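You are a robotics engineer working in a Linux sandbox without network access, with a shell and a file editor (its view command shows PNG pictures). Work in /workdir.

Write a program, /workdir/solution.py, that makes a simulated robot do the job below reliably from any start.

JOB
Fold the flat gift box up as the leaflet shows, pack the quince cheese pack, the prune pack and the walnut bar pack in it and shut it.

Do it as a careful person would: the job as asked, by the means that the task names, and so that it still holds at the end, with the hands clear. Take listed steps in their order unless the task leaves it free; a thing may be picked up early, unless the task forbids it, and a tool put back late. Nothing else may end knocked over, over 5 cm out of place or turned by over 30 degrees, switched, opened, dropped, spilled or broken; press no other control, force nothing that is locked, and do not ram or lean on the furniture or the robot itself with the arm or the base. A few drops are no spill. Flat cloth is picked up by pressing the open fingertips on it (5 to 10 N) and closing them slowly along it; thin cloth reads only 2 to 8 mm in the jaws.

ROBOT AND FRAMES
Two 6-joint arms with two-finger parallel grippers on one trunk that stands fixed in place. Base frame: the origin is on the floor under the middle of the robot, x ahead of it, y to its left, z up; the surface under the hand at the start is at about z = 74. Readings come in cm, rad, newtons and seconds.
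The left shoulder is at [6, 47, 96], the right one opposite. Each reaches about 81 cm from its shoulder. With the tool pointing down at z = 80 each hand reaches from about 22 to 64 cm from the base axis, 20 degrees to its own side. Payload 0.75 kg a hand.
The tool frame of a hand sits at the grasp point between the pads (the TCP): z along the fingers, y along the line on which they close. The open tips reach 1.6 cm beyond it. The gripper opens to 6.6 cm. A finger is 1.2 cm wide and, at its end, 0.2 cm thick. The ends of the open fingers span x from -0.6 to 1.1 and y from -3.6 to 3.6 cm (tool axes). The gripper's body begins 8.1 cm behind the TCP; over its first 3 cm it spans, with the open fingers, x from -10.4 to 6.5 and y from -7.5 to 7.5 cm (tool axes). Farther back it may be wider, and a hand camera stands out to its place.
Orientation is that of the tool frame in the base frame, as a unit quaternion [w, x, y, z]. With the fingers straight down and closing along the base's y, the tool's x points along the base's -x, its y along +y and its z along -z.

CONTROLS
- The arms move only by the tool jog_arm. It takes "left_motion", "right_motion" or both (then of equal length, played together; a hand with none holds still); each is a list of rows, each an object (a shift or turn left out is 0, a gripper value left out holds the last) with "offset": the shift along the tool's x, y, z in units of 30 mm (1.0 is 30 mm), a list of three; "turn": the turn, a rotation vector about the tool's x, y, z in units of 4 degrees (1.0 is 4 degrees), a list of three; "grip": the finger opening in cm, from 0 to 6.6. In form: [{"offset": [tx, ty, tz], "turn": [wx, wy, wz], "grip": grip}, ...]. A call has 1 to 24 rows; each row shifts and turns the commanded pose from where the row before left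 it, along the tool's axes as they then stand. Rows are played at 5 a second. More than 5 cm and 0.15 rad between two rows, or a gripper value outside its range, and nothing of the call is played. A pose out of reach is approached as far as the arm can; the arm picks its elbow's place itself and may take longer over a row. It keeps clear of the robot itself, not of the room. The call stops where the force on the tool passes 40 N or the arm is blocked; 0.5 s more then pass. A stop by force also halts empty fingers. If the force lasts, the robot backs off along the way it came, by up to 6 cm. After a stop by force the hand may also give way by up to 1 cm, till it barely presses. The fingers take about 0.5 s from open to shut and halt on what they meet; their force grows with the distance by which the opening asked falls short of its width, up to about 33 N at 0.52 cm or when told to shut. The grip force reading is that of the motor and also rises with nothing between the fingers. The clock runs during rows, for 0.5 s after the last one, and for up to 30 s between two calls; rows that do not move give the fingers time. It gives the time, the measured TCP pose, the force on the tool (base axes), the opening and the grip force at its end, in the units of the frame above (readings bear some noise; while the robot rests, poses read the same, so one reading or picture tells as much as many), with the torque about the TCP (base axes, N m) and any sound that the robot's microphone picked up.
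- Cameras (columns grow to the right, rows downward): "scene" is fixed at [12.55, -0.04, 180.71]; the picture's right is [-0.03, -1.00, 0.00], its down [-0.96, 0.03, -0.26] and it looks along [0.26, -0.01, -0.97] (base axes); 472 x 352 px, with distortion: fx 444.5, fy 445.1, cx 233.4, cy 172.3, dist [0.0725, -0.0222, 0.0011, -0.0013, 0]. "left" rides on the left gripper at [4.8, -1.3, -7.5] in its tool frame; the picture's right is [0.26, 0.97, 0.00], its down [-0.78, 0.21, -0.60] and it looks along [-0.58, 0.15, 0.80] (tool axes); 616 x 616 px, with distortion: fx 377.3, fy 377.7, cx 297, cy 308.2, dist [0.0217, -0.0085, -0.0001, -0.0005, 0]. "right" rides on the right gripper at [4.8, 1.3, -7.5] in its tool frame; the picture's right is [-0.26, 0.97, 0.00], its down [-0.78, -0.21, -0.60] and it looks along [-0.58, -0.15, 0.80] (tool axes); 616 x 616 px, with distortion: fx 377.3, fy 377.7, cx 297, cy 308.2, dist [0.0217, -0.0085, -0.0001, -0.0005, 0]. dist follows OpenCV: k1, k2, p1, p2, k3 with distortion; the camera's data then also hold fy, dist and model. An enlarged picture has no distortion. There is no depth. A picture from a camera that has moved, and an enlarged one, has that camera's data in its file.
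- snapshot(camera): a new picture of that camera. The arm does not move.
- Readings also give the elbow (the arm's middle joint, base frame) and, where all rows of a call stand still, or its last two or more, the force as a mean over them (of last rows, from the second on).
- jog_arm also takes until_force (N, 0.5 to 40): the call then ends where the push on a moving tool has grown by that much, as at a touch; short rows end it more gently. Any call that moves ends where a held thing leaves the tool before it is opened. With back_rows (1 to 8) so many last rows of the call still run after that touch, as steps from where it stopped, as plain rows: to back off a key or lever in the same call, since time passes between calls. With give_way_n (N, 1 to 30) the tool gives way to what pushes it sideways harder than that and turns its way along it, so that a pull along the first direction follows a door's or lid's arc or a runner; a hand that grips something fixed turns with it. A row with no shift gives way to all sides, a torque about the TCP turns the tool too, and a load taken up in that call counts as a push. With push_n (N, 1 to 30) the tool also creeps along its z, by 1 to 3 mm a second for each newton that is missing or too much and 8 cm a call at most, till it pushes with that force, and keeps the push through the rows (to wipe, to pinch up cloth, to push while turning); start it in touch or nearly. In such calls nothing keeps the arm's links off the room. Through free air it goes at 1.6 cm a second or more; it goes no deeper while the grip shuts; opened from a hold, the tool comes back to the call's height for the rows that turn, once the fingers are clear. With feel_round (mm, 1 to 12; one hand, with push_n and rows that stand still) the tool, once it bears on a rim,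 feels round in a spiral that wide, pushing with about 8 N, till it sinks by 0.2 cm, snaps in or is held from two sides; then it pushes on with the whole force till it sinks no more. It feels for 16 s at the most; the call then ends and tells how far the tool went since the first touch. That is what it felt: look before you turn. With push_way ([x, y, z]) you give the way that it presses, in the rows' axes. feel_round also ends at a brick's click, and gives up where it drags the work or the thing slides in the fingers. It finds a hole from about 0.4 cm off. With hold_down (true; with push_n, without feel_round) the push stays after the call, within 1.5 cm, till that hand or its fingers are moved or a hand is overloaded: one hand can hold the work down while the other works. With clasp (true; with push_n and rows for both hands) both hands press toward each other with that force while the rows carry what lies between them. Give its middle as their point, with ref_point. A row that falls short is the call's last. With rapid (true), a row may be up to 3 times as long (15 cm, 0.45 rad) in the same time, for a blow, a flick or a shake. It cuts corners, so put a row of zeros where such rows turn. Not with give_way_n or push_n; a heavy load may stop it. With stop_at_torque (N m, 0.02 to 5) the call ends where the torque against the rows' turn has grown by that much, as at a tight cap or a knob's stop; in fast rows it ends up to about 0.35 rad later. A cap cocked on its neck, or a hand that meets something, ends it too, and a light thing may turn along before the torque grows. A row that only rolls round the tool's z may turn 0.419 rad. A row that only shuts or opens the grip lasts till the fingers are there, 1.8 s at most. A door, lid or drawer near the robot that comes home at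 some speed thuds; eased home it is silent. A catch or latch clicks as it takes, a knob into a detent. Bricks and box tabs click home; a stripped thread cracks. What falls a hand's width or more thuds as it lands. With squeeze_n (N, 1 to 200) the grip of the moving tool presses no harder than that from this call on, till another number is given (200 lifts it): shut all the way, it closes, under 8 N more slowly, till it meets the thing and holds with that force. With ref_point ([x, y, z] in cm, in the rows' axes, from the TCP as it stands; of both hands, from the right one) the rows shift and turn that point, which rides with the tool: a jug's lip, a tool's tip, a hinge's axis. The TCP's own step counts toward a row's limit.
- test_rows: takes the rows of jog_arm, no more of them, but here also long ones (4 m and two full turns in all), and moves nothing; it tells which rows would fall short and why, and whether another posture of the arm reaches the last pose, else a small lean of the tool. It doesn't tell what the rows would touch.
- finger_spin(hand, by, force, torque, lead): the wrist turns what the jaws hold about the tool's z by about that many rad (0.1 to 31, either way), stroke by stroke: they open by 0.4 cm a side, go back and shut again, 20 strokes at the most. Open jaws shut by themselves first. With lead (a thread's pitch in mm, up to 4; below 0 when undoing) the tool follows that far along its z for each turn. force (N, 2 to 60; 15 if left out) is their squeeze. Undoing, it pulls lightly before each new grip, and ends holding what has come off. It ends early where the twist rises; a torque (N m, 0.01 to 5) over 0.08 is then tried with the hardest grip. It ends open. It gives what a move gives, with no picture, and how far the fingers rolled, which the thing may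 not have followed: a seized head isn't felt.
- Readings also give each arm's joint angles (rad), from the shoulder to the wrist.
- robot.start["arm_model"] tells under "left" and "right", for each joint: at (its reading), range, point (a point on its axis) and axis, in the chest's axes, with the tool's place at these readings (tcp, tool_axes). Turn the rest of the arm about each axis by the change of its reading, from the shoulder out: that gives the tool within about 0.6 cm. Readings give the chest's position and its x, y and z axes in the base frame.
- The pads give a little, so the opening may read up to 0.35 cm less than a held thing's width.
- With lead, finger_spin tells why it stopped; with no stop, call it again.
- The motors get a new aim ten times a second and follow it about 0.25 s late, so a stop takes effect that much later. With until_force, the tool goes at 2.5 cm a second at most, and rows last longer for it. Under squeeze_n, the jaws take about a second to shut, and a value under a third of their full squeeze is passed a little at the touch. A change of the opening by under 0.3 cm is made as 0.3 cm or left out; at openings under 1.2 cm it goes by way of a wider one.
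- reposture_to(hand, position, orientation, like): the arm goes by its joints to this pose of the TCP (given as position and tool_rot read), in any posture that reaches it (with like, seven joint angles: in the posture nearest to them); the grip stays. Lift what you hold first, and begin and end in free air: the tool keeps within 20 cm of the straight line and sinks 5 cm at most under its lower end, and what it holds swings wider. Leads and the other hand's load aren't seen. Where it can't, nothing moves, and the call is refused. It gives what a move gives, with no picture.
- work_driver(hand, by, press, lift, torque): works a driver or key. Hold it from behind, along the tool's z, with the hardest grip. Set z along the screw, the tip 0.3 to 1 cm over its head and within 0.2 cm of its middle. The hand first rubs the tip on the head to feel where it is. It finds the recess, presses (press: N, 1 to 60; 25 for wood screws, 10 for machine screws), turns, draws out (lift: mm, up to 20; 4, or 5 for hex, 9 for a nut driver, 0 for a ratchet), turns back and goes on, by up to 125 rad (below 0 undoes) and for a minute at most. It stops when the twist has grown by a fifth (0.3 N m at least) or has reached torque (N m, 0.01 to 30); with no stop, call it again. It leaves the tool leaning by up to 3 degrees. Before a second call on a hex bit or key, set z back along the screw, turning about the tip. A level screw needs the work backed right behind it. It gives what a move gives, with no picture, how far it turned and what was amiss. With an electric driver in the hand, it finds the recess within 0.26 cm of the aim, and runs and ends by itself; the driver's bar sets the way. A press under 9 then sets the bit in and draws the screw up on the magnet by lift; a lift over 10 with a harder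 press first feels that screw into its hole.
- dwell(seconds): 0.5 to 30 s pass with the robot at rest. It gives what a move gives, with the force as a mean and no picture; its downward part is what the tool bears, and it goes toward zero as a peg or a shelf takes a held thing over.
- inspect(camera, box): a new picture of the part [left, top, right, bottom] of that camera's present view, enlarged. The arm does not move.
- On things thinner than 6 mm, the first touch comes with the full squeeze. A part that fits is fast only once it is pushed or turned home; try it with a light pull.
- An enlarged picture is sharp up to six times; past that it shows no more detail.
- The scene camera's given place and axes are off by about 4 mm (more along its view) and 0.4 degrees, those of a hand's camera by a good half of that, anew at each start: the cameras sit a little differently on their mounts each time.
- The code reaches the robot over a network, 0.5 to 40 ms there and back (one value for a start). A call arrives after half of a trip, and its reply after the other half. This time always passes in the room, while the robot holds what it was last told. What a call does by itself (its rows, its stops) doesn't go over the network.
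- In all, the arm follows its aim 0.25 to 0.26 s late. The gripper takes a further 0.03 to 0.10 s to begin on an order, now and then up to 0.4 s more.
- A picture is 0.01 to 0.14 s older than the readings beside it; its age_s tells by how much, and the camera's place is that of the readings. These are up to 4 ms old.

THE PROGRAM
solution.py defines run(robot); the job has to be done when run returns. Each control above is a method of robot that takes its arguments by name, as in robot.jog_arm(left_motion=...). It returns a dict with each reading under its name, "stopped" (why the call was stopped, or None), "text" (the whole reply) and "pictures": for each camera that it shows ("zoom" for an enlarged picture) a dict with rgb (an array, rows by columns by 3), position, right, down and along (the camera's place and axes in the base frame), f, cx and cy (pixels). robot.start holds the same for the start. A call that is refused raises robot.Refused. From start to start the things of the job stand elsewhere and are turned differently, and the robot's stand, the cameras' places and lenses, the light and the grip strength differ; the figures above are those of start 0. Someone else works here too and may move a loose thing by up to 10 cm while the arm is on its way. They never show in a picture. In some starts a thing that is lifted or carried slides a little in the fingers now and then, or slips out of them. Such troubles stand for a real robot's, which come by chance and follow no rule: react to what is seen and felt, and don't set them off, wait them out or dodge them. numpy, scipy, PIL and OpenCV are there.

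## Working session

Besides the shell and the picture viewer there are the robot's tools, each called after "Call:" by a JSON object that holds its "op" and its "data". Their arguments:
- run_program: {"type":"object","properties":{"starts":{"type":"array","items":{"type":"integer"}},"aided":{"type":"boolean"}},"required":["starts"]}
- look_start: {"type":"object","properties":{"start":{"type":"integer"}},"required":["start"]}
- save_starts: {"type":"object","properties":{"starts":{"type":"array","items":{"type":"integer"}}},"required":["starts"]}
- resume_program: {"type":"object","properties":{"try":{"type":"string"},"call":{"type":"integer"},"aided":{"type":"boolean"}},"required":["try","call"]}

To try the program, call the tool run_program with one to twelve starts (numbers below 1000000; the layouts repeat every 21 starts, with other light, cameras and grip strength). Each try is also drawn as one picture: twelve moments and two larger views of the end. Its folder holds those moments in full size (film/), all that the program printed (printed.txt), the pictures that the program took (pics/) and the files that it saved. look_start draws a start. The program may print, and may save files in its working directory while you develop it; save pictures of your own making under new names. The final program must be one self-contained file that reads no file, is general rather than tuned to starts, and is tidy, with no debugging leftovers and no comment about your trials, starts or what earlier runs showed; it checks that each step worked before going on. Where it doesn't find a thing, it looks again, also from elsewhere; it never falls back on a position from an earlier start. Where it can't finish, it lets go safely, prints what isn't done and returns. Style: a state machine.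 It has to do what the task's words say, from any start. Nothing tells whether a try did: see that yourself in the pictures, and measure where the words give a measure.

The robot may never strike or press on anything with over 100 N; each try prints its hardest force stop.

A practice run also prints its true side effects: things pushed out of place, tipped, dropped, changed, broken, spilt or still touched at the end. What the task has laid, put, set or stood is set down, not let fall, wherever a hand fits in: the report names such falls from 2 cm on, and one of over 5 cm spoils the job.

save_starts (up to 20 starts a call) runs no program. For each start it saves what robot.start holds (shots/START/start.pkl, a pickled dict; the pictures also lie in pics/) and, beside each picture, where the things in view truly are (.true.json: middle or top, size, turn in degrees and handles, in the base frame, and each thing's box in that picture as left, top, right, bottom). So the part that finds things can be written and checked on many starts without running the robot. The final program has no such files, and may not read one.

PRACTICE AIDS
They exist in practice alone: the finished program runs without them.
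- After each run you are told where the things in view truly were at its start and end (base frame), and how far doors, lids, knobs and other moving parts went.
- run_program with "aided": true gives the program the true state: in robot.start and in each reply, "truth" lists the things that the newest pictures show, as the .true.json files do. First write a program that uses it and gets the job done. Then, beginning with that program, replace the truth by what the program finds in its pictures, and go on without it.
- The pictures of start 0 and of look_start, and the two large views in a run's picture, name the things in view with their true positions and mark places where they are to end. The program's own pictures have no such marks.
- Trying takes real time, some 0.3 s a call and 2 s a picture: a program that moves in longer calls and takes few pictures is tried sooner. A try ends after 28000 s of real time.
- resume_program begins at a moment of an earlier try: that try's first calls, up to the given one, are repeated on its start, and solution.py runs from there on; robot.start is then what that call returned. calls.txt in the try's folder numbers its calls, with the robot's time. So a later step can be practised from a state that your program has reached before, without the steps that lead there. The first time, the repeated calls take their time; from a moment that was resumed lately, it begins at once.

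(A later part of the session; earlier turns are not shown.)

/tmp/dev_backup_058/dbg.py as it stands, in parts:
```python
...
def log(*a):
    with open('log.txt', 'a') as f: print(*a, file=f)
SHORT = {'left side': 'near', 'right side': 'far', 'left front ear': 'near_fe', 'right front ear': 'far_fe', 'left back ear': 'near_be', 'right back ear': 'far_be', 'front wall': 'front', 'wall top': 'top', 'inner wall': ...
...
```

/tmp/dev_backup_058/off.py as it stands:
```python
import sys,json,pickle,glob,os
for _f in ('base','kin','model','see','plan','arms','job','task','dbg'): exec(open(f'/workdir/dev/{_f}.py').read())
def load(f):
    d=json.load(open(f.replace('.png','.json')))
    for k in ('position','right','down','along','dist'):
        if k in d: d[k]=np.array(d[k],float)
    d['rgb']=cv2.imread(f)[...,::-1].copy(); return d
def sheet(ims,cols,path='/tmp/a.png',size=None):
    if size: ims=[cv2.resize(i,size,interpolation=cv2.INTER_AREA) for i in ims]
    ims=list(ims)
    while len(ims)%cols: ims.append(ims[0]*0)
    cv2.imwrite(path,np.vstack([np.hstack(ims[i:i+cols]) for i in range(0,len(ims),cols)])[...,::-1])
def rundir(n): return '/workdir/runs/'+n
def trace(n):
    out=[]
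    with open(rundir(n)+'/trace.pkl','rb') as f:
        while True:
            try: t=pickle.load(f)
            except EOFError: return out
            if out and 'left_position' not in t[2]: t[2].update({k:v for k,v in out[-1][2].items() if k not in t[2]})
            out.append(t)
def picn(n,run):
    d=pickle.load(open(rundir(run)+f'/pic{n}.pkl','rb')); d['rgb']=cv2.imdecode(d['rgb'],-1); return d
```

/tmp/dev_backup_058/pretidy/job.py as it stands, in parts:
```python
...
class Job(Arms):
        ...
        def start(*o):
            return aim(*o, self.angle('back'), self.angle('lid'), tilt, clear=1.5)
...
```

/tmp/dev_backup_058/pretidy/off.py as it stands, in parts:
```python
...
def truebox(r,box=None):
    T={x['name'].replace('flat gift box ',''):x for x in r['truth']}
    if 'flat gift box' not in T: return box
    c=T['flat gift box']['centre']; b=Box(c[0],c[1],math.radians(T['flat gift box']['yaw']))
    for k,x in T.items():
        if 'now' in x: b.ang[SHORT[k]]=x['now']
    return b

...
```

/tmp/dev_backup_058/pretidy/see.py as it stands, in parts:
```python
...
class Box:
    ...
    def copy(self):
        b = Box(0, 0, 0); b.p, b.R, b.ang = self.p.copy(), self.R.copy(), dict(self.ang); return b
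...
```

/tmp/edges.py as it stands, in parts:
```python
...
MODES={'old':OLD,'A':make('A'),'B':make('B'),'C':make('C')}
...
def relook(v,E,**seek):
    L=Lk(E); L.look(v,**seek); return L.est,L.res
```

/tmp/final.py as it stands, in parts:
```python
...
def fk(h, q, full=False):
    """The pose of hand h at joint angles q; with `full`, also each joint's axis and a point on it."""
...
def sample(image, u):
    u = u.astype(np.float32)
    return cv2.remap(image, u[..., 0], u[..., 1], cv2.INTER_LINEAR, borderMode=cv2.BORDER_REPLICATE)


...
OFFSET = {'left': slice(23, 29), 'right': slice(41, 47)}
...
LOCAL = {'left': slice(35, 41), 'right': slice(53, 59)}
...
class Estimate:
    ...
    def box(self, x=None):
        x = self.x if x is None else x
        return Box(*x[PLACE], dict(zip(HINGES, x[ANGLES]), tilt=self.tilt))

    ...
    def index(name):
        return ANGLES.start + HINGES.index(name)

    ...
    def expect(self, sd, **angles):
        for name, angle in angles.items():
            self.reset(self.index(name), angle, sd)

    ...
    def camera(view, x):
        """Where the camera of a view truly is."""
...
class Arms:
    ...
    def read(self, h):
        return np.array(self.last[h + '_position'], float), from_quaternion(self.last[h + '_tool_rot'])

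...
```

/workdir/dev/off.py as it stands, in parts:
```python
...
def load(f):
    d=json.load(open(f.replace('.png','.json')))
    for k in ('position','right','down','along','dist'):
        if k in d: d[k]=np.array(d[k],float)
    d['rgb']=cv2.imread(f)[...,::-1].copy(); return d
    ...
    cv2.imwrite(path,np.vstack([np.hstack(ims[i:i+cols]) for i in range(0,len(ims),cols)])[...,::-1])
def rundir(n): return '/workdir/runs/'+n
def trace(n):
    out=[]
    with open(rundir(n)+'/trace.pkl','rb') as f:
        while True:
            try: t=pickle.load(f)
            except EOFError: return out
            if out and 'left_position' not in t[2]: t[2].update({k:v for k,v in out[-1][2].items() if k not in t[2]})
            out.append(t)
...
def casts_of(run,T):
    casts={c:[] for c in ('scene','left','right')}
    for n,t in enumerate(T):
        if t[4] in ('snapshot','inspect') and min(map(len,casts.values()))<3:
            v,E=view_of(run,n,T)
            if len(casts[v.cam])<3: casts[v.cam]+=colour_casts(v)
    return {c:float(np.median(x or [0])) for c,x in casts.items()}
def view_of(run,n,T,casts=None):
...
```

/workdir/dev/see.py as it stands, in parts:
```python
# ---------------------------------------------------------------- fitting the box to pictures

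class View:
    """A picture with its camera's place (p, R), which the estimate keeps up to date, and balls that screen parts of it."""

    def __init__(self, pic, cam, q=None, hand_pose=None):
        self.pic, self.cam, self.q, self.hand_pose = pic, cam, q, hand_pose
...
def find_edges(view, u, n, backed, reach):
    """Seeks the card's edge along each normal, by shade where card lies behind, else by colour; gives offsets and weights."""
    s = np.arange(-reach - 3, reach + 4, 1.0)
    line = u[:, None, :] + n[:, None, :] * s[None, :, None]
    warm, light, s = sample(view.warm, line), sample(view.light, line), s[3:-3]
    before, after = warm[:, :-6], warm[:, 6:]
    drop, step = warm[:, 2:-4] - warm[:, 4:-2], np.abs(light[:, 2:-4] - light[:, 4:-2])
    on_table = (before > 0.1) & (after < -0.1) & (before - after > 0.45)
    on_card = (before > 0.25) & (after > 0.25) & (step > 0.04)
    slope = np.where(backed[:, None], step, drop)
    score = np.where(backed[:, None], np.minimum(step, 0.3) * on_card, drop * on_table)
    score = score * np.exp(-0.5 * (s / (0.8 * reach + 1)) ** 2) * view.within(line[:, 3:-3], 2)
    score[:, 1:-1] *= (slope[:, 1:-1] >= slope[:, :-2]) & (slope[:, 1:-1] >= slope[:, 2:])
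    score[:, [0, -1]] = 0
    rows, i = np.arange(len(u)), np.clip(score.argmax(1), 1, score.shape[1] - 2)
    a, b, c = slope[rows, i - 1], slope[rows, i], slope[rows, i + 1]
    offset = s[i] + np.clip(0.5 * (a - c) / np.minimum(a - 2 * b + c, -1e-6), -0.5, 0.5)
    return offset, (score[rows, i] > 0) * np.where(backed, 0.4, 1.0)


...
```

View /tmp/a.png

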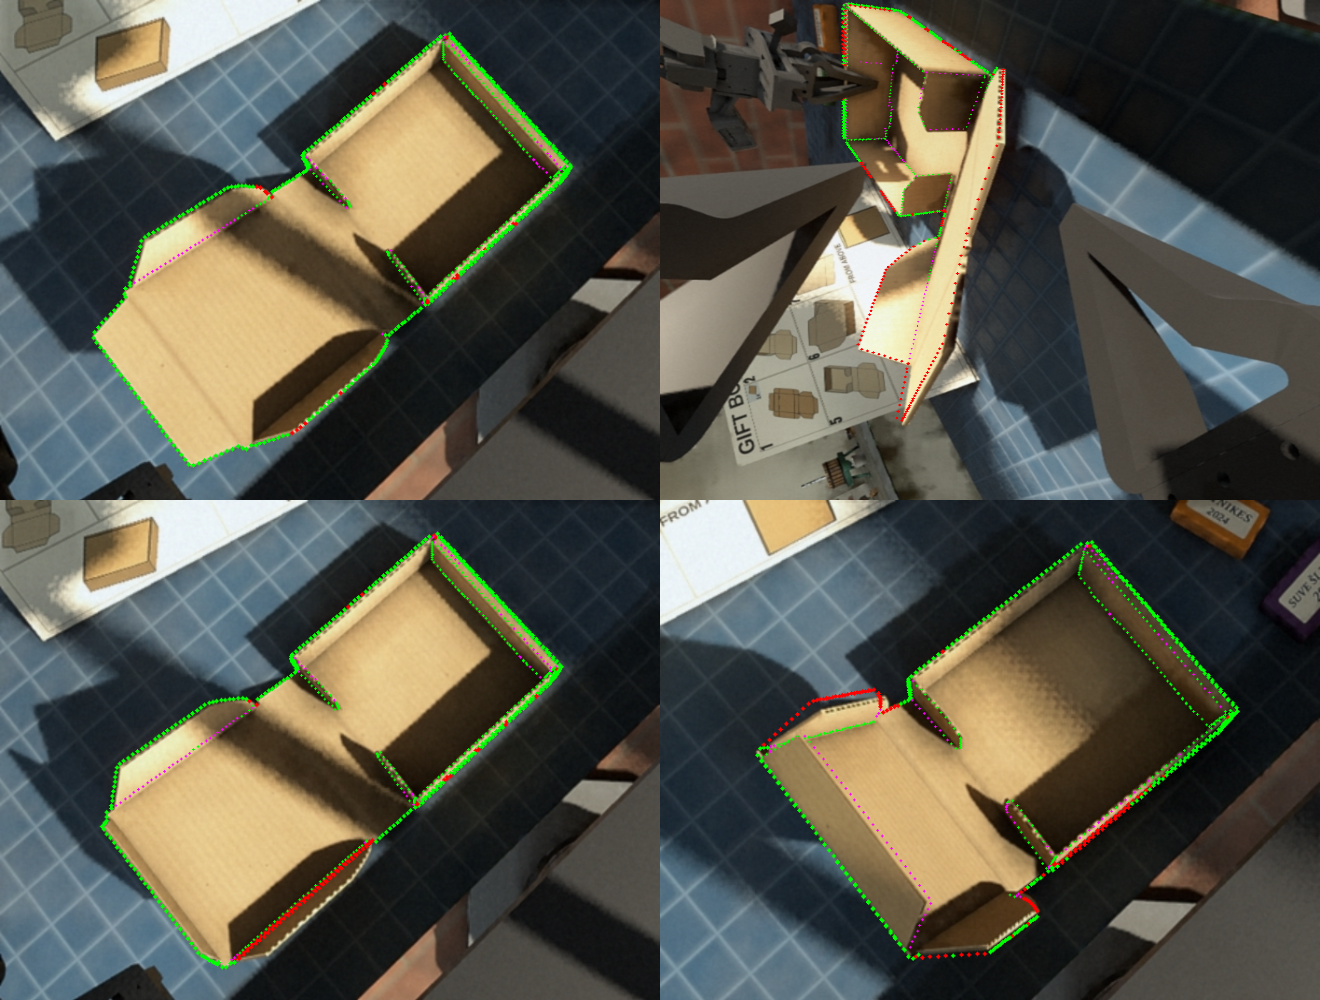

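```bash
cd /workdir/dev; cat > /tmp/t10.py <<'E'
exec(open('/workdir/dev/off.py').read()); exec(open('/tmp/edges.py').read())
import random; random.seed(1); part=int(sys.argv[1]); out=[]
runs=[r for r in sorted(os.listdir('/workdir/runs')) if r.startswith('055_')][part::2]
for run in runs:
    T=trace(run); C=casts_of(run,T); truth={}; TR=[]
    for t in T:
        for x in t[2].get('truth') or []: truth[x['name'].replace('flat gift box ','')]=dict(x,seen=t[0])
        TR.append({SHORT[k]:v['now'] for k,v in truth.items() if 'now' in v and v['seen']==t[0]})
    ns=[int(m[1]) for l in open(rundir(run)+'/log.txt') if (m:=re.match(r'\[(\d+)\] look [slr][ *]',l))]
    for n in random.sample(ns,40):
        v,E=view_of(run,n,T,C); E.x=T[min(n+1,len(T)-1)][5].copy()
        for k,a in TR[n].items(): E.expect(4,**{k:a})
        row=dict(run=run,n=n,cam=v.cam)
        for m in ('old','C'):
            find_edges=MODES[m]; E2,(sh,g)=relook(v,E)
            row[m]=dict(share=sh,x=E2.x,err={k:(E2.x[E2.index(k)]-a,E2.C[E2.index(k),E2.index(k)]**.5) for k,a in TR[n].items()},cam=E2.box().R.T@(E2.camera(v,E2.x)[0]-E2.box().p),tip=None if v.cam=='scene' else E2.box().R.T@(fk(v.cam,v.q+E2.x[OFFSET[v.cam]])[0]+E2.x[LOCAL[v.cam]][:3]-E2.box().p))
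        out.append(row)
pickle.dump(out,open(f'/tmp/b{part}.pkl','wb'))
E
export OMP_NUM_THREADS=1 OPENBLAS_NUM_THREADS=1; time (python3 /tmp/t10.py 0 & python3 /tmp/t10.py 1; wait); cat > /tmp/t11.py <<'E'
import pickle,numpy as np
R=pickle.load(open('/tmp/b0.pkl','rb'))+pickle.load(open('/tmp/b1.pkl','rb'))
for cam in ('scene','left','right'):
    S=[r for r in R if r['cam']==cam]
    for m in ('old','C'):
        e=np.array([r[m]['err'][k][0] for r in S for k in r[m]['err'] if r['old']['err'][k][1]<2])
        print(cam,m,len(S),'share',np.percentile([r[m]['share'] for r in S],[5,25,50]).round(2),'angle err mean %.2f'%e.mean(),np.percentile(np.abs(e),[50,90,99]).round(2))
    if cam!='scene':
        d=np.array([r['C']['tip']-r['old']['tip'] for r in S]); print('  tip shift mean',d.mean(0).round(3),np.percentile(np.linalg.norm(d,axis=1),[50,90,100]).round(2))
E
python3 /tmp/t11.py
```

```text
scene old 140 share [0.55 0.77 0.84] angle err mean 0.10 [0.9  2.65 3.69]
scene C 140 share [0.7  0.87 0.91] angle err mean 0.30 [1.08 2.6  3.7 ]
left old 156 share [0.24 0.54 0.67] angle err mean 0.18 [0.35 1.23 2.91]
left C 156 share [0.48 0.65 0.78] angle err mean 0.09 [0.34 1.37 3.01]
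  tip shift mean [-0.002  0.004  0.004] [0.02 0.06 0.98]
right old 184 share [0.42 0.55 0.68] angle err mean 0.27 [0.4  1.1  1.86]
right C 184 share [0.5  0.61 0.73] angle err mean 0.24 [0.39 1.1  1.78]
  tip shift mean [ 0.001 -0.004  0.003] [0.01 0.03 0.13]
real	2m4.397s
user	3m57.571s
sys	0m3.008s
```

```bash
cd /workdir/dev; python3 - <<'E'
import pickle,numpy as np
R=pickle.load(open('/tmp/b0.pkl','rb'))+pickle.load(open('/tmp/b1.pkl','rb'))
for r in R:
    if r['cam']!='scene' and np.linalg.norm(r['C']['tip']-r['old']['tip'])>.15: print(r['run'],r['n'],r['cam'],round(r['old']['share'],2),round(r['C']['share'],2),(r['C']['tip']-r['old']['tip']).round(2))
s=open('see.py').read()
old=s[s.index("    drop, step = warm[:, 2:-4]"):s.index("    on_card = (before > 0.25)")]
new='''    glow, step = warm * np.exp(light), np.abs(light[:, 2:-4] - light[:, 4:-2])
    fade = (glow[:, 2:-4] - glow[:, 4:-2]) / np.exp(np.maximum(light[:, :-6], light[:, 6:]))
    drop = np.sqrt(np.maximum(warm[:, 2:-4] - warm[:, 4:-2], 0) * np.maximum(fade, 0))
    on_table = (before > 0.1) & (after < -0.1) & (before - after > 0.45)
    on_table |= (before > 0.3) & (after < 0.22) & (before - after > 0.27) & (light[:, 6:] < SHADOW)
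'''
s=s.replace(old,new)
s=s.replace('''    """Seeks the card's edge along each normal, by shade where card lies behind, else by colour; gives offsets and weights."""
''','''    """Seeks the card's edge along each normal; gives offsets and weights.

    Where card lies behind, the edge is a step in shade. Elsewhere it is a drop in warmth, which is the smaller where the
    table lies in shadow and is lit by the card.
    """
''')
s=s.replace('''# ---------------------------------------------------------------- fitting the box to pictures

''','''# ---------------------------------------------------------------- fitting the box to pictures

SHADOW = math.log(200)


''')
open('see.py','w').write(s)
E
awk '/def wipe|def drag_box/{p=0} /def prise|def fold_side/{p=1} /def side_push|def lay_over|def fold_ear|def raise_front/{p=0} p' job.py; grep -n "    def " job.py | sed -n 28,50p | tr -s ' ' | cut -c1-60 | tr '\n' ';'
```

```text
055_start30 276 left 0.12 0.41 [ 0.25  0.1  -0.01]
055_start38 410 left 0.04 0.45 [-0.41  0.89  0.01]
055_start38 154 left 0.38 0.87 [-0.03 -0.16  0.02]
055_start23 459 left 0.19 0.56 [-0.57 -0.38 -0.  ]
055_start27 412 left 0.67 0.72 [-0.03 -0.24 -0.  ]
    def prise_way(self, edge, lean, flip, tilt, top):
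        aim = functools.partial(self.edge_aim, edge, lean, flip, tilt)
        return [aim(0, out=0.8, high=6), aim(0, out=1.0), aim(top), aim(top - 10, out=1.5)]

    def touch_down(self, h, aim):
        """Sets a fingertip on the table outside a flat panel's edge; gives how much higher than thought the table is there."""
        self.travel(h, aim(0, out=0.9, high=6))
        self.confirm(h)
        self.go({h: [aim(0, out=0.9, high=1.5)]})
        self.est.loosen(0.1, 0.3)
        self.look(h)
        self.go({h: [aim(0, out=0.7, high=0.5), aim(0, lift=-5.5, out=0.7)]})
        self.show('down', h)
        return self.miss(h)[2]

    def prise(self, h, edge, lean, flip, tilt, top, lift=3.5):
        """Lifts a flat panel by the friction of a fingertip that pushes on its edge."""
        def lead(aims):
            self.play({h: aims, g: [self.braced(h, a.force, edge.outward) for a in aims]})

        g, push = OTHER[h], 12 + min(self.tries, 2)
        aim = functools.partial(self.edge_aim, edge, lean, flip, tilt)
        aim = functools.partial(aim, high=self.touch_down(h, aim))
        lead([aim(0, 0, -3, out=0.7), aim(0, 0, -3, out=0.2), aim(0, 3, -3), aim(0, 5, -3)])
        lead([aim(0, 8, -3), aim(0, push, -2)])
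        self.show('in', 'both')
        lead([aim(a, np.interp(a, [20, 45], [push, 8]), lift * min(1, a / 22)) for a in top * np.linspace(0, 1, 24) ** 1.5])
        self.show('up', h)
        miss = self.miss(h) @ self.est.box().R
        if miss @ edge.outward < -1.5:
            raise Setback('the fingertip has slipped off the edge')
        lag = -miss @ (polar(top)[0] * UP - polar(top)[1] * edge.outward)
        if lag > 0.9:
            lead(between(self.aim[h], [aim(top, 8, lift + min(4, 2.5 * lag))], step=0.5) * 2)
            self.show('more', h)
        self.holding[g] = self.holding[g].moved(0, force=0.6 * self.holding[g].force)
        self.go({h: [aim(top, out=0.3), aim(top - 10, out=1.5)], g: [self.holding[g]]})
        self.est.loosen(0.4, 1.5)

    def fold_side(self, name, h='left'):
        """Prises a side off the table and lays it over, while the other hand holds the base down."""
        s, tilt, prised, start, top = outward_sign(name), 8, 60, 17, 153

        def edge(place):
            return Edge((s * 8.65, place, 0), s * X, Y, 5.07, -0.35 * Y if s > 0 else 0.3 * UP)

        def way(place, lean, flip):
            first, *later = (self.side_push(name, place, lean, flip, a) for a in (start, 90, top))
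            return self.prise_way(edge(place), lean, flip, tilt, prised) + [first.moved(self.est.box().R @ X * s)] + later

        def spots(place, *_):
            return [(-s * d, place + e) for e in (0, -2) for d in (2, 4)]

        options = [(place, lean, flip) for lean in (4, 10, 0, -6) for place in (0, 3, -3, 6, -6) for flip in (-s, s)]
        option, press = self.arrange((35 if s > 0 else 40, 4), h, options, way, spots, [(s * 14.4, -6), (s * 14.4, 3)])
        self.hold(OTHER[h], press, 22 if self.angle(name) < 30 else 13)
        if self.angle(name) < 30:
            self.prise(h, edge(option[0]), *option[1:], tilt, prised)
            self.est.expect(8, **{name: 25})
            self.look(h)
        else:
            self.travel(h, self.side_push(name, *option, start).moved(self.est.box().R @ X * s * 1.3 + UP * 8))
            self.confirm(h)
        self.lay_over(h, name, option, start, top, 11.0 if s > 0 else 7.5, 0.5)
        self.est.expect(8, **{name + '_fe': -12, name + '_be': -12})
        self.survey(**{name: (0, 105)})

262: def let_go(self, h):;272: def withdraw(self):;279: def survey(self, **seek):;290: def tipped(self, a, tilts):;297: def slid(self, a, place, n=21):;305: def wipe(self, ways, force):;307: def pulling(way):;318: def dragging_press(self, h, spots, place):;330: def drag_box(self, place):;348: def carry_box(self, place, h='right'):;363: def __init__(self, crease, outward, along, reach, skew=;381: def edge_aim(self, edge, lean, flip, tilt, angle, push=;389: def prise_way(self, edge, lean, flip, tilt, top):;393: def touch_down(self, h, aim):;404: def prise(self, h, edge, lean, flip, tilt, top, lift=3.;406: def lead(aims):;428: def side_push(self, name, place, lean, flip, angle, pus;436: def lay_over(self, h, name, option, start, top, force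, ;456: def fold_side(self, name, h='left'):;460: def edge(place):;463: def way(place, lean, flip):;467: def spots(place, *_):;484: def fold_ear(self, name):;
```

```bash
cd /workdir/dev; awk '/== sides/{p=1} /== ears/{p=0} p' ../runs/059_start63/log.txt | grep -v "bear\|find\|look s" | sed "s/'//g; s/(the readings.*//" | cut -c1-120 | head -64
```

```text
== sides n=56 t=87 real=182
   choose left 0.4 (-6, 4, -1)
   place [40.0, 4.0, 0.0] 1.3
[58] look r 0.78 56 d=[37.6,10.2,8.6]  {} 
[63] look l 0.77 40 d=[37.6,10.3,8.6]  {} 
[66] wiped l:[5.3,13.9,0.9] e=[0.5,-1.3,0.4] F=[-5,5,3] g=4.99 r:[-0.6,-21.1,0.4] e=[0.0,-0.7,-0.0] F=[5,10,3] g=5.04  
[67] dragged l:[5.0,15.1,1.0] e=[0.2,-0.1,0.6] F=[6,-6,-5] g=4.99 r:[-0.7,-21.1,0.4] e=[0.0,-0.7,-0.1] F=[-6,-9,17] g=4.
   choose left 1.2 (-6, 10, -1)
[74] look r 0.81 109 d=[38.8,4.2,7.3]  {} 
[78] look l 0.84 72 d=[38.7,4.2,7.2]  {} 
[80] look l 0.75 55 d=[38.7,4.3,7.1]  {} 
[81] down l:[-14.5,-5.6,0.1] e=[-0.0,0.4,0.0] F=[-2,3,17] g=6.6  
[83] in l:[-13.2,-5.8,0.3] e=[0.5,0.2,0.1] F=[-19,15,4] g=6.6 r:[4.3,-8.5,0.8] e=[0.2,-0.4,0.1] F=[1,-4,19] g=4.83  
[84] up l:[-7.8,-4.8,4.2] e=[3.4,1.2,-0.3] F=[-2,2,-4] g=6.6  
SETBACK sides 84 the fingertip has slipped off the edge
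== sides n=92 t=158 real=333
   choose left 1.3 (-3, 10, -1)
[94] look r 0.86 97 d=[39.2,4.3,7.0]  {near: 10} 
[100] look l 0.94 86 d=[39.2,4.3,6.9]  {near: 11} 
[102] look l* 0.85 66 d=[39.2,4.7,7.1]  {near: 11} 
[103] down l:[-14.5,-2.7,0.2] e=[-0.0,0.3,0.1] F=[-2,1,15] g=6.6  
  STOP 105 stopped in row 2 (right hand): the force on the tool passed its limit at 40 N 
SETBACK sides 105 stopped in row 2 (right hand): the force on the tool passed its limit at 40 N 
== sides n=113 t=194 real=401
   choose left 1.2 (-3, 10, -1)
[115] look r 0.85 99 d=[39.5,4.3,7.1]  {near: 13} 
[120] look l 0.93 85 d=[39.5,4.3,7.1]  {near: 13} 
[122] look l 0.94 75 d=[39.6,4.3,7.1]  {near: 13} 
[123] down l:[-14.5,-2.8,0.2] e=[-0.1,0.2,0.1] F=[-2,4,15] g=6.6  
[125] in l:[-13.0,-2.8,0.2] e=[0.7,0.2,0.1] F=[-20,9,2] g=6.6 r:[3.9,-5.4,0.7] e=[-0.0,-0.3,0.0] F=[3,-2,25] g=4.83  
[126] up l:[-9.5,-2.1,3.8] e=[1.7,0.9,-0.7] F=[-6,1,-7] g=6.6  
SETBACK sides 126 the fingertip has slipped off the edge
== sides n=134 t=233 real=473
   choose left 1.1 (-6, 10, -1)
[136] look r 0.77 98 d=[40.0,4.4,7.0]  {near: 37} 
[141] look l 0.81 71 d=[40.1,4.3,7.1]  {near: 37} 
[142] beside l:[-14.2,-6.1,0.3] e=[0.1,0.1,-0.0] F=[-3,5,4] g=6.6  
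[144] over l:[-6.1,-6.6,2.4] e=[-1.3,-0.3,0.1] F=[-14,9,15] g=3.7  
[145] held l:[-5.8,-6.7,2.2] e=[-1.0,-0.3,-0.1] F=[-10,3,12] g=3.7  
== sides n=150 t=281 real=550
   choose left 0.2 (6, 10, -1)
   place [33.0, 6.0, 0.17] 0.2
[152] look r 0.79 91 d=[40.2,4.5,7.1]  {near: 87, near_fe: -8, near_be: -8} 
[157] look l 0.73 105 d=[40.4,4.5,7.0]  {near: 87, near_fe: -8, near_be: -8} 
[159] look l* 0.50 39 d=[40.3,4.5,6.9]  {near: 87, near_fe: -8, near_be: -8} 
[160] down l:[14.2,6.0,0.1] e=[-0.3,0.0,-0.0] F=[-5,4,13] g=6.51  
[162] in l:[13.6,6.1,0.2] e=[-0.1,0.1,0.1] F=[26,-1,-5] g=6.6 r:[-2.4,4.1,0.8] e=[-0.2,0.0,0.0] F=[-13,-14,30] g=5.15  
[163] up l:[11.0,6.2,4.6] e=[-0.1,0.2,0.1] F=[18,-1,5] g=6.6  
[165] look l 0.78 101 d=[40.4,4.9,7.3]  {far: 28, near: 87, near_fe: -8, near_be: -8} 
[166] beside l:[14.4,5.8,0.5] e=[0.1,-0.0,0.2] F=[2,-1,3] g=6.6  
[168] over l:[5.2,6.2,2.5] e=[0.4,0.6,0.2] F=[14,-2,8] g=3.82  
[169] held l:[4.9,6.4,2.3] e=[0.1,0.8,-0.0] F=[10,0,8] g=3.8  
== sides n=174 t=345 real=658
```

```bash
cd /workdir/dev; cat > prs <<'E'
#!/usr/bin/env python3
import sys,glob,re
for d in sorted(sum((glob.glob(f'/workdir/runs/{p}_*') for p in sys.argv[1:]),[])):
    L=open(d+'/log.txt').read(); 
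    for blk in L.split('== ')[1:]:
        if not blk.startswith('sides'): continue
        dn=re.search(r'down l:\[(.*?)\] e=\[(.*?)\] F=\[(.*?)\]',blk)
        if not dn: continue
        ch=re.findall(r'choose left \S+ (\(.*?\))',blk)[-1].replace(' ','')
        i=re.search(r'\] in l:\[.*?\] e=\[(.*?)\] F=\[(.*?)\].*r:\[.*?\] e=\[(.*?)\] F=\[(.*?)\]',blk); u=re.search(r'\] up l:\[.*?\] e=\[(.*?)\]',blk)
        ds=re.findall(r'look \S+ \S+ \S+ d=\[(.*?)\]',blk); pre=re.findall(r'look \S+ \S+ \S+ d=\[(.*?)\]',blk[:dn.start()])[-1]
        post=re.search(r'look .* d=\[(.*?)\].*?(\{.*\})?',blk[dn.end():]); side='near' if dn[1].startswith('-') else 'far'
        ang=re.search(r"'%s': (\d+)"%side,blk[dn.end():])
        res='STOP' if 'STOP' in blk else 'SLIP' if 'slipped' in blk else 'ok'
        sh=[round(float(a)-float(b),1) for a,b in zip(post[1].split(','),pre.split(','))] if post else ''
        print(side,res,d[-2:],ch,'at',pre,'dn',dn[2].split(',')[2],dn[3].split(',')[2],'in',i and f'{i[1]} F{i[2]} r {i[3]} F{i[4]}','up',u and u[1],'->',ang and ang[1],str(sh).replace(' ',''))
E
chmod +x prs; ./prs 059 | sort; sed -n '/^class Edge/,/def prise_way/p' job.py
```

```text
far SLIP 45 (3,10,-1) at 34.6,6.3,6.5 dn -0.1 14 in -0.1,0.1,0.1 F19,4,-4 r -0.3,0.1,0.1 F-10,-11,28 up -1.6,-0.3,-1.0 -> 41 [0.0,0.3,1.1]
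far SLIP 60 (-3,10,-1) at 34.3,6.3,5.5 dn -0.1 11 in -0.1,0.2,0.1 F12,8,-3 r -0.0,0.1,0.1 F-11,-10,25 up -2.0,-0.5,-1.3 -> 42 [-0.2,0.5,0.8]
far SLIP 62 (-3,10,-1) at 34.8,6.7,3.9 dn -0.3 12 in -0.2,0.2,0.1 F13,8,-2 r 0.2,0.0,0.2 F-10,-11,27 up -2.3,-0.4,-1.3 -> 43 [-0.3,0.3,1.0]
far ok 53 (6,10,-1) at 37.6,6.3,-4.6 dn -0.1 13 in -0.5,-0.1,0.1 F25,-4,-4 r -0.6,0.1,0.2 F-8,-4,26 up -0.6,0.0,0.1 -> 30 [-0.4,0.2,0.2]
far ok 54 (0,10,-1) at 34.4,6.1,6.6 dn -0.2 10 in -0.2,-0.1,0.0 F31,-6,-4 r -0.2,0.0,0.1 F-7,-7,26 up -0.2,0.2,0.1 -> 28 [-0.1,0.2,0.3]
far ok 55 (6,10,-1) at 37.8,8.1,-2.2 dn -0.0 13 in -0.5,-0.1,0.1 F20,0,-3 r -0.8,0.4,0.2 F-8,-3,26 up -0.5,-0.1,0.1 -> 28 [-0.5,0.2,0.1]
far ok 56 (6,10,-1) at 39.5,4.3,9.0 dn -0.2 13 in -0.1,0.1,0.1 F31,-5,-4 r -0.3,0.0,0.1 F-2,-3,28 up -0.0,0.3,0.0 -> 27 [-0.2,0.1,0.5]
far ok 57 (-3,10,-1) at 34.0,6.2,6.5 dn -0.1 13 in -0.1,0.1,0.1 F16,6,-3 r -0.2,-0.0,0.1 F-14,-15,24 up -0.0,0.4,-0.1 -> 27 [-0.1,0.1,0.5]
far ok 58 (-3,10,-1) at 36.5,8.6,5.3 dn -0.2 11 in -0.1,0.1,0.1 F17,6,-3 r -0.1,0.1,-0.0 F-8,-11,28 up -0.0,0.3,0.0 -> 28 [-0.1,0.1,0.4]
far ok 59 (-3,10,-1) at 37.1,17.0,-12.0 dn -0.1 13 in -0.7,0.0,0.1 F12,4,0 r -0.8,0.0,0.2 F-10,-7,25 up -0.5,0.2,-0.2 -> 26 [-0.7,0.3,0.2]
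far ok 61 (6,10,-1) at 36.1,5.5,-6.9 dn -0.3 13 in -0.4,0.0,0.1 F25,-3,-2 r -0.5,-0.0,0.2 F-12,-12,27 up -0.4,0.3,-0.0 -> 27 [-0.5,0.2,0.3]
far ok 63 (6,10,-1) at 40.3,4.5,6.9 dn -0.0 13 in -0.1,0.1,0.1 F26,-1,-5 r -0.2,0.0,0.0 F-13,-14,30 up -0.1,0.2,0.1 -> 28 [0.1,0.4,0.4]
near SLIP 45 (-3,4,1) at 41.1,3.9,-2.5 dn -0.0 13 in 0.4,-0.0,0.0 F-16,3,1 r 0.0,-0.1,0.2 F3,-2,27 up 1.5,0.2,0.5 -> 36 [2.3,-0.1,-1.2]
near SLIP 53 (-3,10,1) at 40.4,3.8,0.2 dn 0.0 13 in 0.3,0.1,0.0 F-17,10,2 r -0.0,-0.0,0.2 F3,-1,21 up 2.5,1.1,-0.0 -> 9 [0.6,0.0,0.7]
near SLIP 54 (-3,10,1) at 40.8,4.2,1.4 dn -0.1 14 in 0.2,0.1,0.0 F-20,12,3 r -0.0,-0.4,0.1 F5,-2,25 up 2.6,1.1,-0.1 -> 7 [0.4,0.0,0.2]
near SLIP 56 (-6,10,-1) at 38.5,4.1,8.1 dn -0.0 15 in 0.3,0.1,0.1 F-20,15,2 r -0.1,-0.1,0.1 F-1,-2,24 up 3.6,1.3,-0.4 -> 14 [0.3,-0.1,0.8]
near SLIP 57 (-3,4,-1) at 39.9,4.1,0.9 dn -0.1 14 in 0.4,0.1,0.1 F-18,9,2 r 0.0,-0.2,0.1 F4,-1,22 up 2.9,1.0,0.2 -> 15 [0.7,-0.1,0.2]
near SLIP 58 (-6,10,1) at 44.2,5.6,-1.5 dn -0.2 13 in 0.4,0.1,0.1 F-22,17,4 r 0.1,-0.3,-0.1 F-3,-7,25 up 2.8,1.2,0.5 -> 12 [0.5,-0.2,0.0]
near SLIP 58 (-6,10,1) at 44.7,5.4,-1.5 dn -0.2 11 in 0.5,0.1,0.2 F-21,12,3 r -0.1,-0.3,-0.1 F4,-1,23 up 1.6,0.9,-0.0 -> 36 [0.6,-0.1,-0.5]
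near SLIP 59 (-6,10,1) at 39.9,5.2,0.1 dn -0.1 14 in 0.2,0.1,0.1 F-19,13,3 r -0.1,0.0,0.2 F-2,-5,22 up 3.2,1.3,0.1 -> 18 [0.6,0.1,0.5]
near SLIP 60 (-3,4,-1) at 40.2,3.9,1.1 dn 0.0 13 in 0.5,0.4,0.1 F-20,14,4 r -0.1,-0.2,0.1 F10,4,22 up 2.8,1.3,0.3 -> 6 [0.5,-0.1,-0.5]
near SLIP 60 (-3,4,1) at 40.8,3.9,0.8 dn -0.0 15 in 0.5,0.1,0.0 F-18,8,3 r -0.1,-0.3,0.1 F0,-5,27 up 1.6,0.7,-0.2 -> 35 [0.3,0.0,-0.1]
near SLIP 61 (-3,10,1) at 39.9,3.8,1.4 dn -0.0 16 in 0.3,0.0,0.0 F-14,5,0 r -0.2,0.1,0.2 F2,-2,22 up 2.7,1.3,-0.2 -> 14 [0.6,0.1,0.3]
near SLIP 62 (0,4,1) at 40.4,4.5,-24.7 dn -0.2 9 in 0.7,-0.3,0.1 F-19,16,1 r 0.4,-0.0,0.2 F2,-8,22 up 1.8,0.5,0.4 -> 13 [0.9,-0.3,0.5]
near SLIP 63 (-3,10,-1) at 39.6,4.3,7.1 dn 0.1 15 in 0.7,0.2,0.1 F-20,9,2 r -0.0,-0.3,0.0 F3,-2,25 up 1.7,0.9,-0.7 -> 37 [0.4,0.1,-0.1]
near SLIP 63 (-6,10,-1) at 38.7,4.3,7.1 dn 0.0 17 in 0.5,0.2,0.1 F-19,15,4 r 0.2,-0.4,0.1 F1,-4,19 up 3.4,1.2,-0.3 -> 10 [0.5,0.0,-0.1]
near STOP 45 (0,4,1) at 39.4,4.6,-27.1 dn -0.0 16 in 0.6,-0.1,0.1 F-15,13,1 r 0.3,0.0,0.2 F6,-5,27 up None -> 3 [0.8,-0.3,-0.4]
near STOP 55 (-3,10,1) at 40.3,4.0,1.0 dn -0.0 15 in None up None -> None [0.5,0.2,0.5]
near STOP 62 (0,4,1) at 41.3,4.1,-24.2 dn -0.2 14 in None up None -> 15 [0.6,0.0,0.1]
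near STOP 63 (-3,10,-1) at 39.2,4.7,7.1 dn 0.1 15 in None up None -> 13 [0.3,-0.4,0.0]
near ok 53 (-3,10,1) at 41.1,3.9,0.9 dn 0.0 15 in 0.5,-0.1,0.1 F-18,10,4 r -0.0,-0.1,0.2 F2,-2,21 up 1.4,0.9,-0.7 -> 25 [0.0,0.0,0.0]
near ok 54 (-3,10,1) at 41.2,4.2,1.6 dn -0.1 13 in 0.5,-0.1,0.1 F-17,7,2 r -0.1,-0.3,0.1 F3,-3,23 up 1.0,0.4,-0.2 -> 30 [0.5,-0.1,0.2]
near ok 55 (-3,10,1) at 40.8,4.2,1.7 dn -0.0 12 in 0.2,0.1,0.0 F-19,8,2 r -0.1,-0.2,0.1 F5,-2,21 up 1.0,0.3,0.1 -> 31 [0.7,-0.2,0.3]
near ok 56 (-3,10,-1) at 39.0,4.0,8.9 dn 0.0 15 in 0.7,0.2,0.0 F-17,8,4 r -0.3,-0.0,0.1 F7,2,25 up 1.5,0.8,-0.9 -> 36 [0.2,0.0,0.3]
near ok 57 (-3,10,1) at 40.7,3.9,1.4 dn -0.1 14 in 0.5,0.1,0.1 F-20,12,4 r -0.2,-0.1,0.2 F5,0,24 up 1.4,0.8,-0.7 -> 34 [0.3,0.1,0.6]
near ok 59 (-3,10,1) at 40.6,5.3,0.7 dn -0.1 14 in 0.7,0.2,0.1 F-16,10,4 r -0.1,-0.1,0.2 F2,-3,21 up 1.3,0.8,-0.7 -> 36 [0.2,0.1,0.0]
near ok 61 (-3,10,1) at 40.5,4.0,1.6 dn -0.0 14 in 0.7,0.2,0.0 F-18,8,1 r -0.3,0.2,0.1 F4,-1,22 up 1.4,0.8,-0.6 -> 35 [0.5,0.0,0.5]
near ok 62 (6,10,1) at 38.8,4.6,-6.6 dn -0.2 12 in 0.7,-0.4,0.1 F-18,10,2 r -0.0,-0.3,0.2 F-2,-9,28 up 1.0,0.1,0.0 -> 25 [0.2,-0.2,-0.2]
class Edge:
    """The free edge of a flat panel: a point of its crease, the ways outward and along it, its reach, and the push's skew."""

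    def __init__(self, crease, outward, along, reach, skew=0.0):
        self.crease, self.outward, self.along, self.reach, self.skew = np.array(crease), outward, along, reach, skew


FLIPS = [(1,), (-1,)]
FRONT_EDGE = Edge((0, -14.93, 0), -Y, X, 4.79)
FRONT_HOLDS = [(0, 3), (0, 1), (2, 3), (0, 5)]
LID_FLAT = {'back': 0, 'lid': 0}


def outward_sign(name):
    """1 for a side or a wing at the box's far side, -1 at its near side."""
    return -PANELS[name][2][1]


class Folder(Handler):
    """The folds. Card springs back by some two fifths, so each fold is taken well past its angle and held there a while."""

    def edge_aim(self, edge, lean, flip, tilt, angle, push=0.0, lift=0.0, out=0.0, high=0.0):
        """The outer fingertip on a flat panel's edge as it swings up, pushing toward its crease."""
        c, s = polar(angle)
        radial, tangent = c * edge.outward + s * UP, c * UP - s * edge.outward
        z = -UP - edge.outward * tand(tilt) - edge.along * tand(lean)
        point = edge.crease + (edge.reach + out) * radial + UP * (0.05 + 0.3 * polar(abs(lean))[1] + high)
        return self.place(point, z, flip * edge.outward, 6.6, (0, flip * 3.3, TIP), lift * tangent - push * (radial - edge.skew))

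    def prise_way(self, edge, lean, flip, tilt, top):
```

```bash
cd /workdir/dev; ./prs 053 054 055 | grep near | sort | cut -c1-150
```

```text
near SLIP 21 (-6,10,-1) at -0.8,-0.2,-0.1 dn -0.1 17 in 0.1,0.2,0.0 F-15,2,9 r -0.3,-0.1,-0.0 F7,3,24 up 3.0,1.6,-1.0 -> None [0.1,-0.1,-0.6]
near SLIP 24 (6,10,1) at -0.4,-0.5,0.1 dn -0.2 16 in 0.3,-0.0,0.1 F-24,16,12 r -0.0,-0.2,0.2 F1,-6,28 up 1.6,0.6,0.0 -> None [0.0,0.1,-0.5]
near SLIP 30 (-3,10,1) at -0.5,-0.6,-0.1 dn 0.0 17 in 0.3,-0.0,-0.0 F-24,18,11 r -0.1,-0.0,0.2 F1,-5,23 up 1.9,1.2,0.0 -> None [0.1,0.2,0.3]
near SLIP 33 (-3,4,-1) at -0.1,0.3,0.4 dn 0.1 16 in 0.3,0.1,0.0 F-21,14,7 r -0.2,-0.1,0.2 F3,-4,22 up 3.1,1.7,-0.9 -> None [-0.1,0.0,0.0]
near SLIP 35 (-6,10,-1) at -0.3,0.5,0.1 dn -0.2 11 in 0.2,0.4,0.0 F-18,8,9 r -0.4,0.1,0.1 F-3,-2,26 up 3.4,1.6,-0.8 -> None [0.0,0.0,0.0]
near SLIP 38 (-6,10,1) at -0.5,-0.6,0.4 dn -0.0 14 in 0.1,-0.1,0.0 F-17,6,9 r -0.3,-0.0,0.0 F5,-1,23 up 2.5,1.4,-0.6 -> None [0.1,0.3,-0.5]
near SLIP 40 (-3,10,1) at -0.3,-0.1,-0.3 dn 0.1 16 in 0.0,0.1,0.0 F-22,16,11 r -0.1,0.0,0.2 F4,-3,23 up 2.9,1.5,-0.6 -> None [0.1,0.2,-0.1]
near STOP 24 (0,4,1) at -0.5,-0.8,-0.0 dn -0.1 12 in 0.2,0.1,0.0 F-19,17,14 r -0.2,-0.0,0.2 F-4,-11,26 up None -> None [0.0,0.3,-0.2]
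near ok 12 (-3,4,-1) at -0.0,0.4,0.3 dn 0.1 15 in 0.1,0.2,0.0 F-21,11,8 r -0.3,0.0,0.1 F11,5,22 up -0.8,0.2,-0.7 -> None [0.1,-0.2,-0.2]
near ok 13 (-3,10,1) at 0.5,-0.3,0.1 dn -0.2 13 in 0.0,0.2,0.0 F-22,15,11 r -0.1,0.1,0.2 F5,-2,24 up -0.8,0.1,-0.7 -> None [-0.3,0.1,0.0]
near ok 14 (-6,10,-1) at -0.4,0.4,-0.2 dn -0.0 16 in 0.1,0.1,0.0 F-16,6,8 r -0.2,-0.2,0.1 F3,0,23 up 3.1,1.6,-0.8 -> None [-0.2,-0.1,1.0]
near ok 15 (-3,10,1) at 0.0,-0.1,0.5 dn 0.0 16 in 0.0,0.3,-0.0 F-19,8,11 r -0.3,-0.2,0.1 F5,1,24 up -1.1,0.3,-0.9 -> None [0.1,0.0,0.3]
near ok 16 (-6,10,1) at -0.7,0.1,0.1 dn -0.3 12 in 0.2,0.2,0.0 F-16,8,8 r -0.2,0.0,0.1 F0,-2,20 up -0.9,0.1,-1.0 -> None [0.0,0.0,-0.3]
near ok 17 (-6,10,1) at -0.4,-0.3,0.2 dn -0.1 13 in 0.1,0.0,0.0 F-18,10,9 r -0.2,0.1,0.3 F-3,-7,26 up -1.0,0.0,-0.8 -> None [-0.1,0.0,0.0]
near ok 19 (-3,10,1) at -0.2,0.1,-0.5 dn 0.0 15 in -0.0,0.1,-0.0 F-16,4,8 r -0.3,0.0,0.2 F2,-2,21 up 2.5,1.4,-0.5 -> None [-0.1,0.1,0.1]
near ok 21 (-6,10,-1) at -0.8,-0.3,-0.7 dn -0.1 15 in 0.2,0.2,0.0 F-23,16,11 r -0.3,-0.1,-0.1 F9,2,25 up 0.2,0.3,-0.8 -> None [0.0,0.0,-0.2]
near ok 23 (-6,4,1) at -0.1,0.2,0.2 dn -0.4 11 in 0.0,0.2,0.1 F-15,0,11 r -0.3,-0.2,0.3 F4,-1,25 up -1.4,0.3,-1.5 -> None [-0.3,-0.1,1.0]
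near ok 24 (3,10,1) at -0.4,-0.4,-0.4 dn -0.2 14 in 0.4,0.0,-0.0 F-22,14,10 r -0.0,-0.0,0.2 F9,2,22 up 0.6,0.1,-0.3 -> None [-0.1,0.2,0.6]
near ok 27 (0,4,1) at 0.0,0.1,0.3 dn -0.2 15 in 0.1,0.1,0.0 F-23,18,14 r -0.2,-0.1,0.0 F1,-6,24 up 0.1,0.0,-0.2 -> None [-0.1,0.0,0.4]
near ok 30 (-3,10,1) at -0.5,-0.6,0.2 dn -0.0 19 in 0.7,-0.1,0.1 F-19,10,6 r 0.0,-0.1,0.1 F2,-6,23 up 0.8,0.5,-0.3 -> None [0.1,0.2,0.2]
near ok 33 (-3,10,1) at -0.3,0.3,0.5 dn 0.0 17 in 0.6,0.1,0.1 F-17,6,8 r -0.2,-0.2,0.2 F11,2,23 up 0.6,0.4,-0.7 -> None [0.1,-0.1,0.2]
near ok 34 (-6,10,1) at 0.3,-0.5,-0.0 dn -0.2 13 in 0.1,0.1,0.0 F-20,11,10 r -0.3,0.0,0.2 F6,2,25 up -0.9,0.1,-0.7 -> None [0.0,0.1,-0.2]
near ok 35 (-6,10,-1) at -0.3,0.4,-0.0 dn -0.2 16 in 0.5,0.1,0.0 F-16,3,6 r -0.3,-0.1,0.1 F-2,-5,24 up 0.5,0.5,-0.9 -> None [-0.2,0.1,0.4]
near ok 36 (-3,4,-1) at -0.0,0.2,0.3 dn -0.1 15 in 0.1,0.2,-0.0 F-18,6,10 r -0.3,-0.1,0.3 F1,-5,22 up -0.4,0.4,-0.9 -> None [-0.1,-0.3,-0.3]
near ok 37 (-6,10,1) at -0.5,-0.1,-0.1 dn -0.2 12 in 0.1,0.1,0.0 F-17,5,10 r -0.3,0.0,0.1 F-2,-4,26 up -1.1,-0.0,-0.9 -> None [-0.1,0.0,-0.1]
near ok 38 (-6,10,1) at -0.4,-0.4,-0.1 dn -0.0 15 in 0.1,0.0,0.0 F-18,6,5 r -0.3,-0.1,0.0 F-1,-5,27 up -0.2,-0.0,-0.5 -> None [0.0,0.0,-0.4]
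near ok 40 (-3,10,1) at -0.2,0.1,-0.2 dn 0.1 18 in 0.3,-0.1,0.0 F-15,2,5 r 0.0,-0.2,0.2 F2,-4,22 up 0.7,0.4,-0.6 -> None [-0.1,0.0,0.4]
near ok t0 (-3,4,-1) at -0.6,0.0,0.3 dn -0.2 12 in 0.1,0.4,0.0 F-22,15,10 r -0.4,-0.1,0.1 F-4,-4,25 up -1.0,0.4,-1.0 -> None [0.1,0.0,-0.4]
near ok t2 (-6,4,1) at -0.2,0.2,0.2 dn -0.4 13 in -0.1,0.2,0.1 F-22,17,9 r -0.2,-0.1,0.2 F8,1,24 up -1.3,0.1,-1.1 -> None [-0.3,0.0,0.0]
near ok t3 (0,4,1) at -0.4,-0.6,-0.1 dn -0.2 13 in 0.4,-0.1,0.0 F-18,15,9 r 0.1,0.0,0.3 F1,-8,23 up 0.5,-0.1,0.0 -> None [0.1,0.2,-0.7]
near ok t6 (0,4,1) at -0.2,0.1,0.3 dn -0.3 14 in 0.3,0.0,0.0 F-21,17,12 r -0.1,-0.1,0.1 F-1,-8,28 up -0.1,-0.1,-0.3 -> None [0.0,0.0,-0.2]
near ok t9 (-3,10,1) at -0.3,-0.0,-0.2 dn -0.1 16 in 0.2,-0.1,0.0 F-23,15,17 r -0.3,-0.0,0.2 F9,1,19 up 1.9,1.3,-0.1 -> None [-0.2,0.1,0.4]
```

```bash
cd /workdir/dev; grep -n "skew" pretidy/job.py | cut -c1-190; grep -n "skew" ../runs/055_start21/solution.py | cut -c1-190; grep -n "Edge((s" pretidy/job.py ../runs/055_start21/solution.py | cut -c1-200; ls -d ../runs/05[67]*; for d in ../runs/05[67]*; do grep -v "bear\|find\|look\|choose" $d/log.txt | cut -c1-140 | head -14; done; cat e2.py | head -40
```

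```text
262:        crease, outward, length, along, skew = edge
267:        return self.place(point, z, flip * outward, 6.6, (0, flip * 3.3, TIP), lift * tangent - push * (radial - skew))
../runs/056_start35
../runs/057_start33
   place [40.0, 4.0, 0.0] 1.3
[54] wiped l:[6.4,15.9,0.4] e=[0.3,-0.5,-0.0] F=[-8,4,4] g=5.0 r:[-5.1,-18.5,0.4] e=[-0.6,-0.4,-0.1] F=[8,8,7] g=4.98  box=38.6,3.3,6
[55] dragged l:[6.3,16.1,0.7] e=[0.2,-0.2,0.2] F=[6,-6,-8] g=5.0 r:[-5.1,-18.5,0.4] e=[-0.6,-0.3,-0.1] F=[-11,-13,27] g=4.91  
[71] down l:[-14.4,-5.7,-0.1] e=[0.1,0.3,-0.2] F=[0,-4,12] g=6.59  
[73] in l:[-13.5,-5.8,-0.0] e=[0.3,0.2,0.1] F=[-20,13,2] g=6.61 r:[3.8,-8.2,0.8] e=[-0.2,-0.1,0.1] F=[4,0,24] g=5.01  
[74] up l:[-8.0,-4.8,4.1] e=[3.2,1.2,-0.2] F=[-2,3,-5] g=6.59 near=14 box=39.1,3.6,8
ENDED the fingertip has slipped off the edge
   place [40.0, 4.0, 0.0] 1.3
[54] wiped l:[0.8,15.9,0.8] e=[-0.0,-1.4,0.3] F=[-8,6,3] g=5.0 r:[-10.4,-17.4,0.5] e=[-0.5,-0.3,0.0] F=[11,8,6] g=5.0  box=40.2,3.5,1
[55] dragged l:[1.1,17.1,0.9] e=[0.3,-0.2,0.4] F=[7,-6,-5] g=5.0 r:[-10.4,-17.4,0.5] e=[-0.5,-0.3,-0.0] F=[-8,-12,22] g=4.96  
[71] down l:[-14.5,-2.9,0.1] e=[-0.0,0.1,0.1] F=[-1,-2,16] g=6.59  
[73] in l:[-13.3,-2.9,0.1] e=[0.4,0.1,-0.0] F=[-18,7,5] g=6.61 r:[3.8,-5.4,0.9] e=[-0.1,-0.3,0.2] F=[6,-1,22] g=4.89  box=40.7,3.9,1
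[74] up l:[-11.2,-3.0,4.3] e=[-0.0,0.0,-0.3] F=[-12,3,0] g=6.59 near=53 box=40.8,3.8,1
ENDED 
class Exp(Dbg):
    def trial(self, h, edge, names, tag, lean, flip, tilt, push, down=-3, lift=3.5, top=14, fine=False, grow=0):
        g = OTHER[h]
        def aim(*args, **kw):
            return self.edge_aim(edge, lean, flip, tilt, *args, **kw)
        try:
            self.travel(h, aim(0, out=0.9, high=3))
            self.look([h])
            self.go({h: [aim(0, out=0.7, high=0.5), aim(0, lift=down, out=0.7)]})
            for part in (0.55, 1):
                a = aim(0, push * part, down)
                self.go({h: [a], g: [self.braced(h, a.force)]})
            e0, f0 = self.miss(h) @ self.est.box().R, self.last[h + '_force']
            if fine: self.show('in', h); self.call('snapshot', camera=h)
            angles = [a for a in 60 * np.linspace(0, 1, 24) ** 1.5 if a <= top]
            way = [aim(a, push + grow * min(1, a / 5), lift * min(1, a * edge[2] / 110)) for a in angles]
            if fine:
                for a, w in zip(angles, way):
                    self.play({h: [w], g: [self.braced(h, w.force)]})
                    self.show(f'  {a:.1f} {self.fine(names)}', h)
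            else:
                self.play({h: way, g: [self.braced(h, a.force) for a in way]})
            log(f'T {tag} lean {lean} flip {flip} tilt {tilt} push {push}+{grow} down {down}: {self.fine(names)} e0={f1(e0)} F0={f1(f0,0)} e={f1(self.miss(h) @ self.est.box().R)} F={f1(self.last[h+"_force"],0)}'.replace(', ', ','), self.boxs())
            self.go({h: [aim(top / 2, out=0.3), aim(5, out=1.2), aim(0, out=1.2, high=3)], g: [self.holding[g]]})
            self.est.loosen(0.3, 1)
        except Setback as s:
            log('T', tag, lean, flip, tilt, 'SETBACK', str(s)[:60])
            self.go({g: [self.holding[g]], h: [self.aim[h].moved(UP * 3)]})
def run(robot):
    b = Exp(robot)
    b.orient(); b.calibrate(); b.clear()
    b.drag(34, 7, 0); b.drag(34, 7, 0)
    for name, h, edge, names, spots, base, top in (('far', 'left', (np.array([8.65, 0, 0]), X, 5.07, Y), ('far',), [(-4, -2)], (10, -1, 5), 14), ('front', 'right', (np.array([0, -14.93, 0]), -Y, 4.79, X), ('front', 'top', 'inner'), [(0, 5)], (0, -1, 25), 20)):
        _, _, press = b.choose(h, [()], lambda: [b.edge_aim(edge, *base, 0)], lambda: spots, least=-5)
        b.hold(OTHER[h], press, 13)
        lean, flip, tilt = base
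        T = lambda *a, **k: b.trial(h, edge, names, name, *a, top=top, **k)
        T(lean, flip, tilt, 8.5, fine=True)
        T(lean, flip, tilt, 8.5)
        T(lean, flip, tilt, 5)
```

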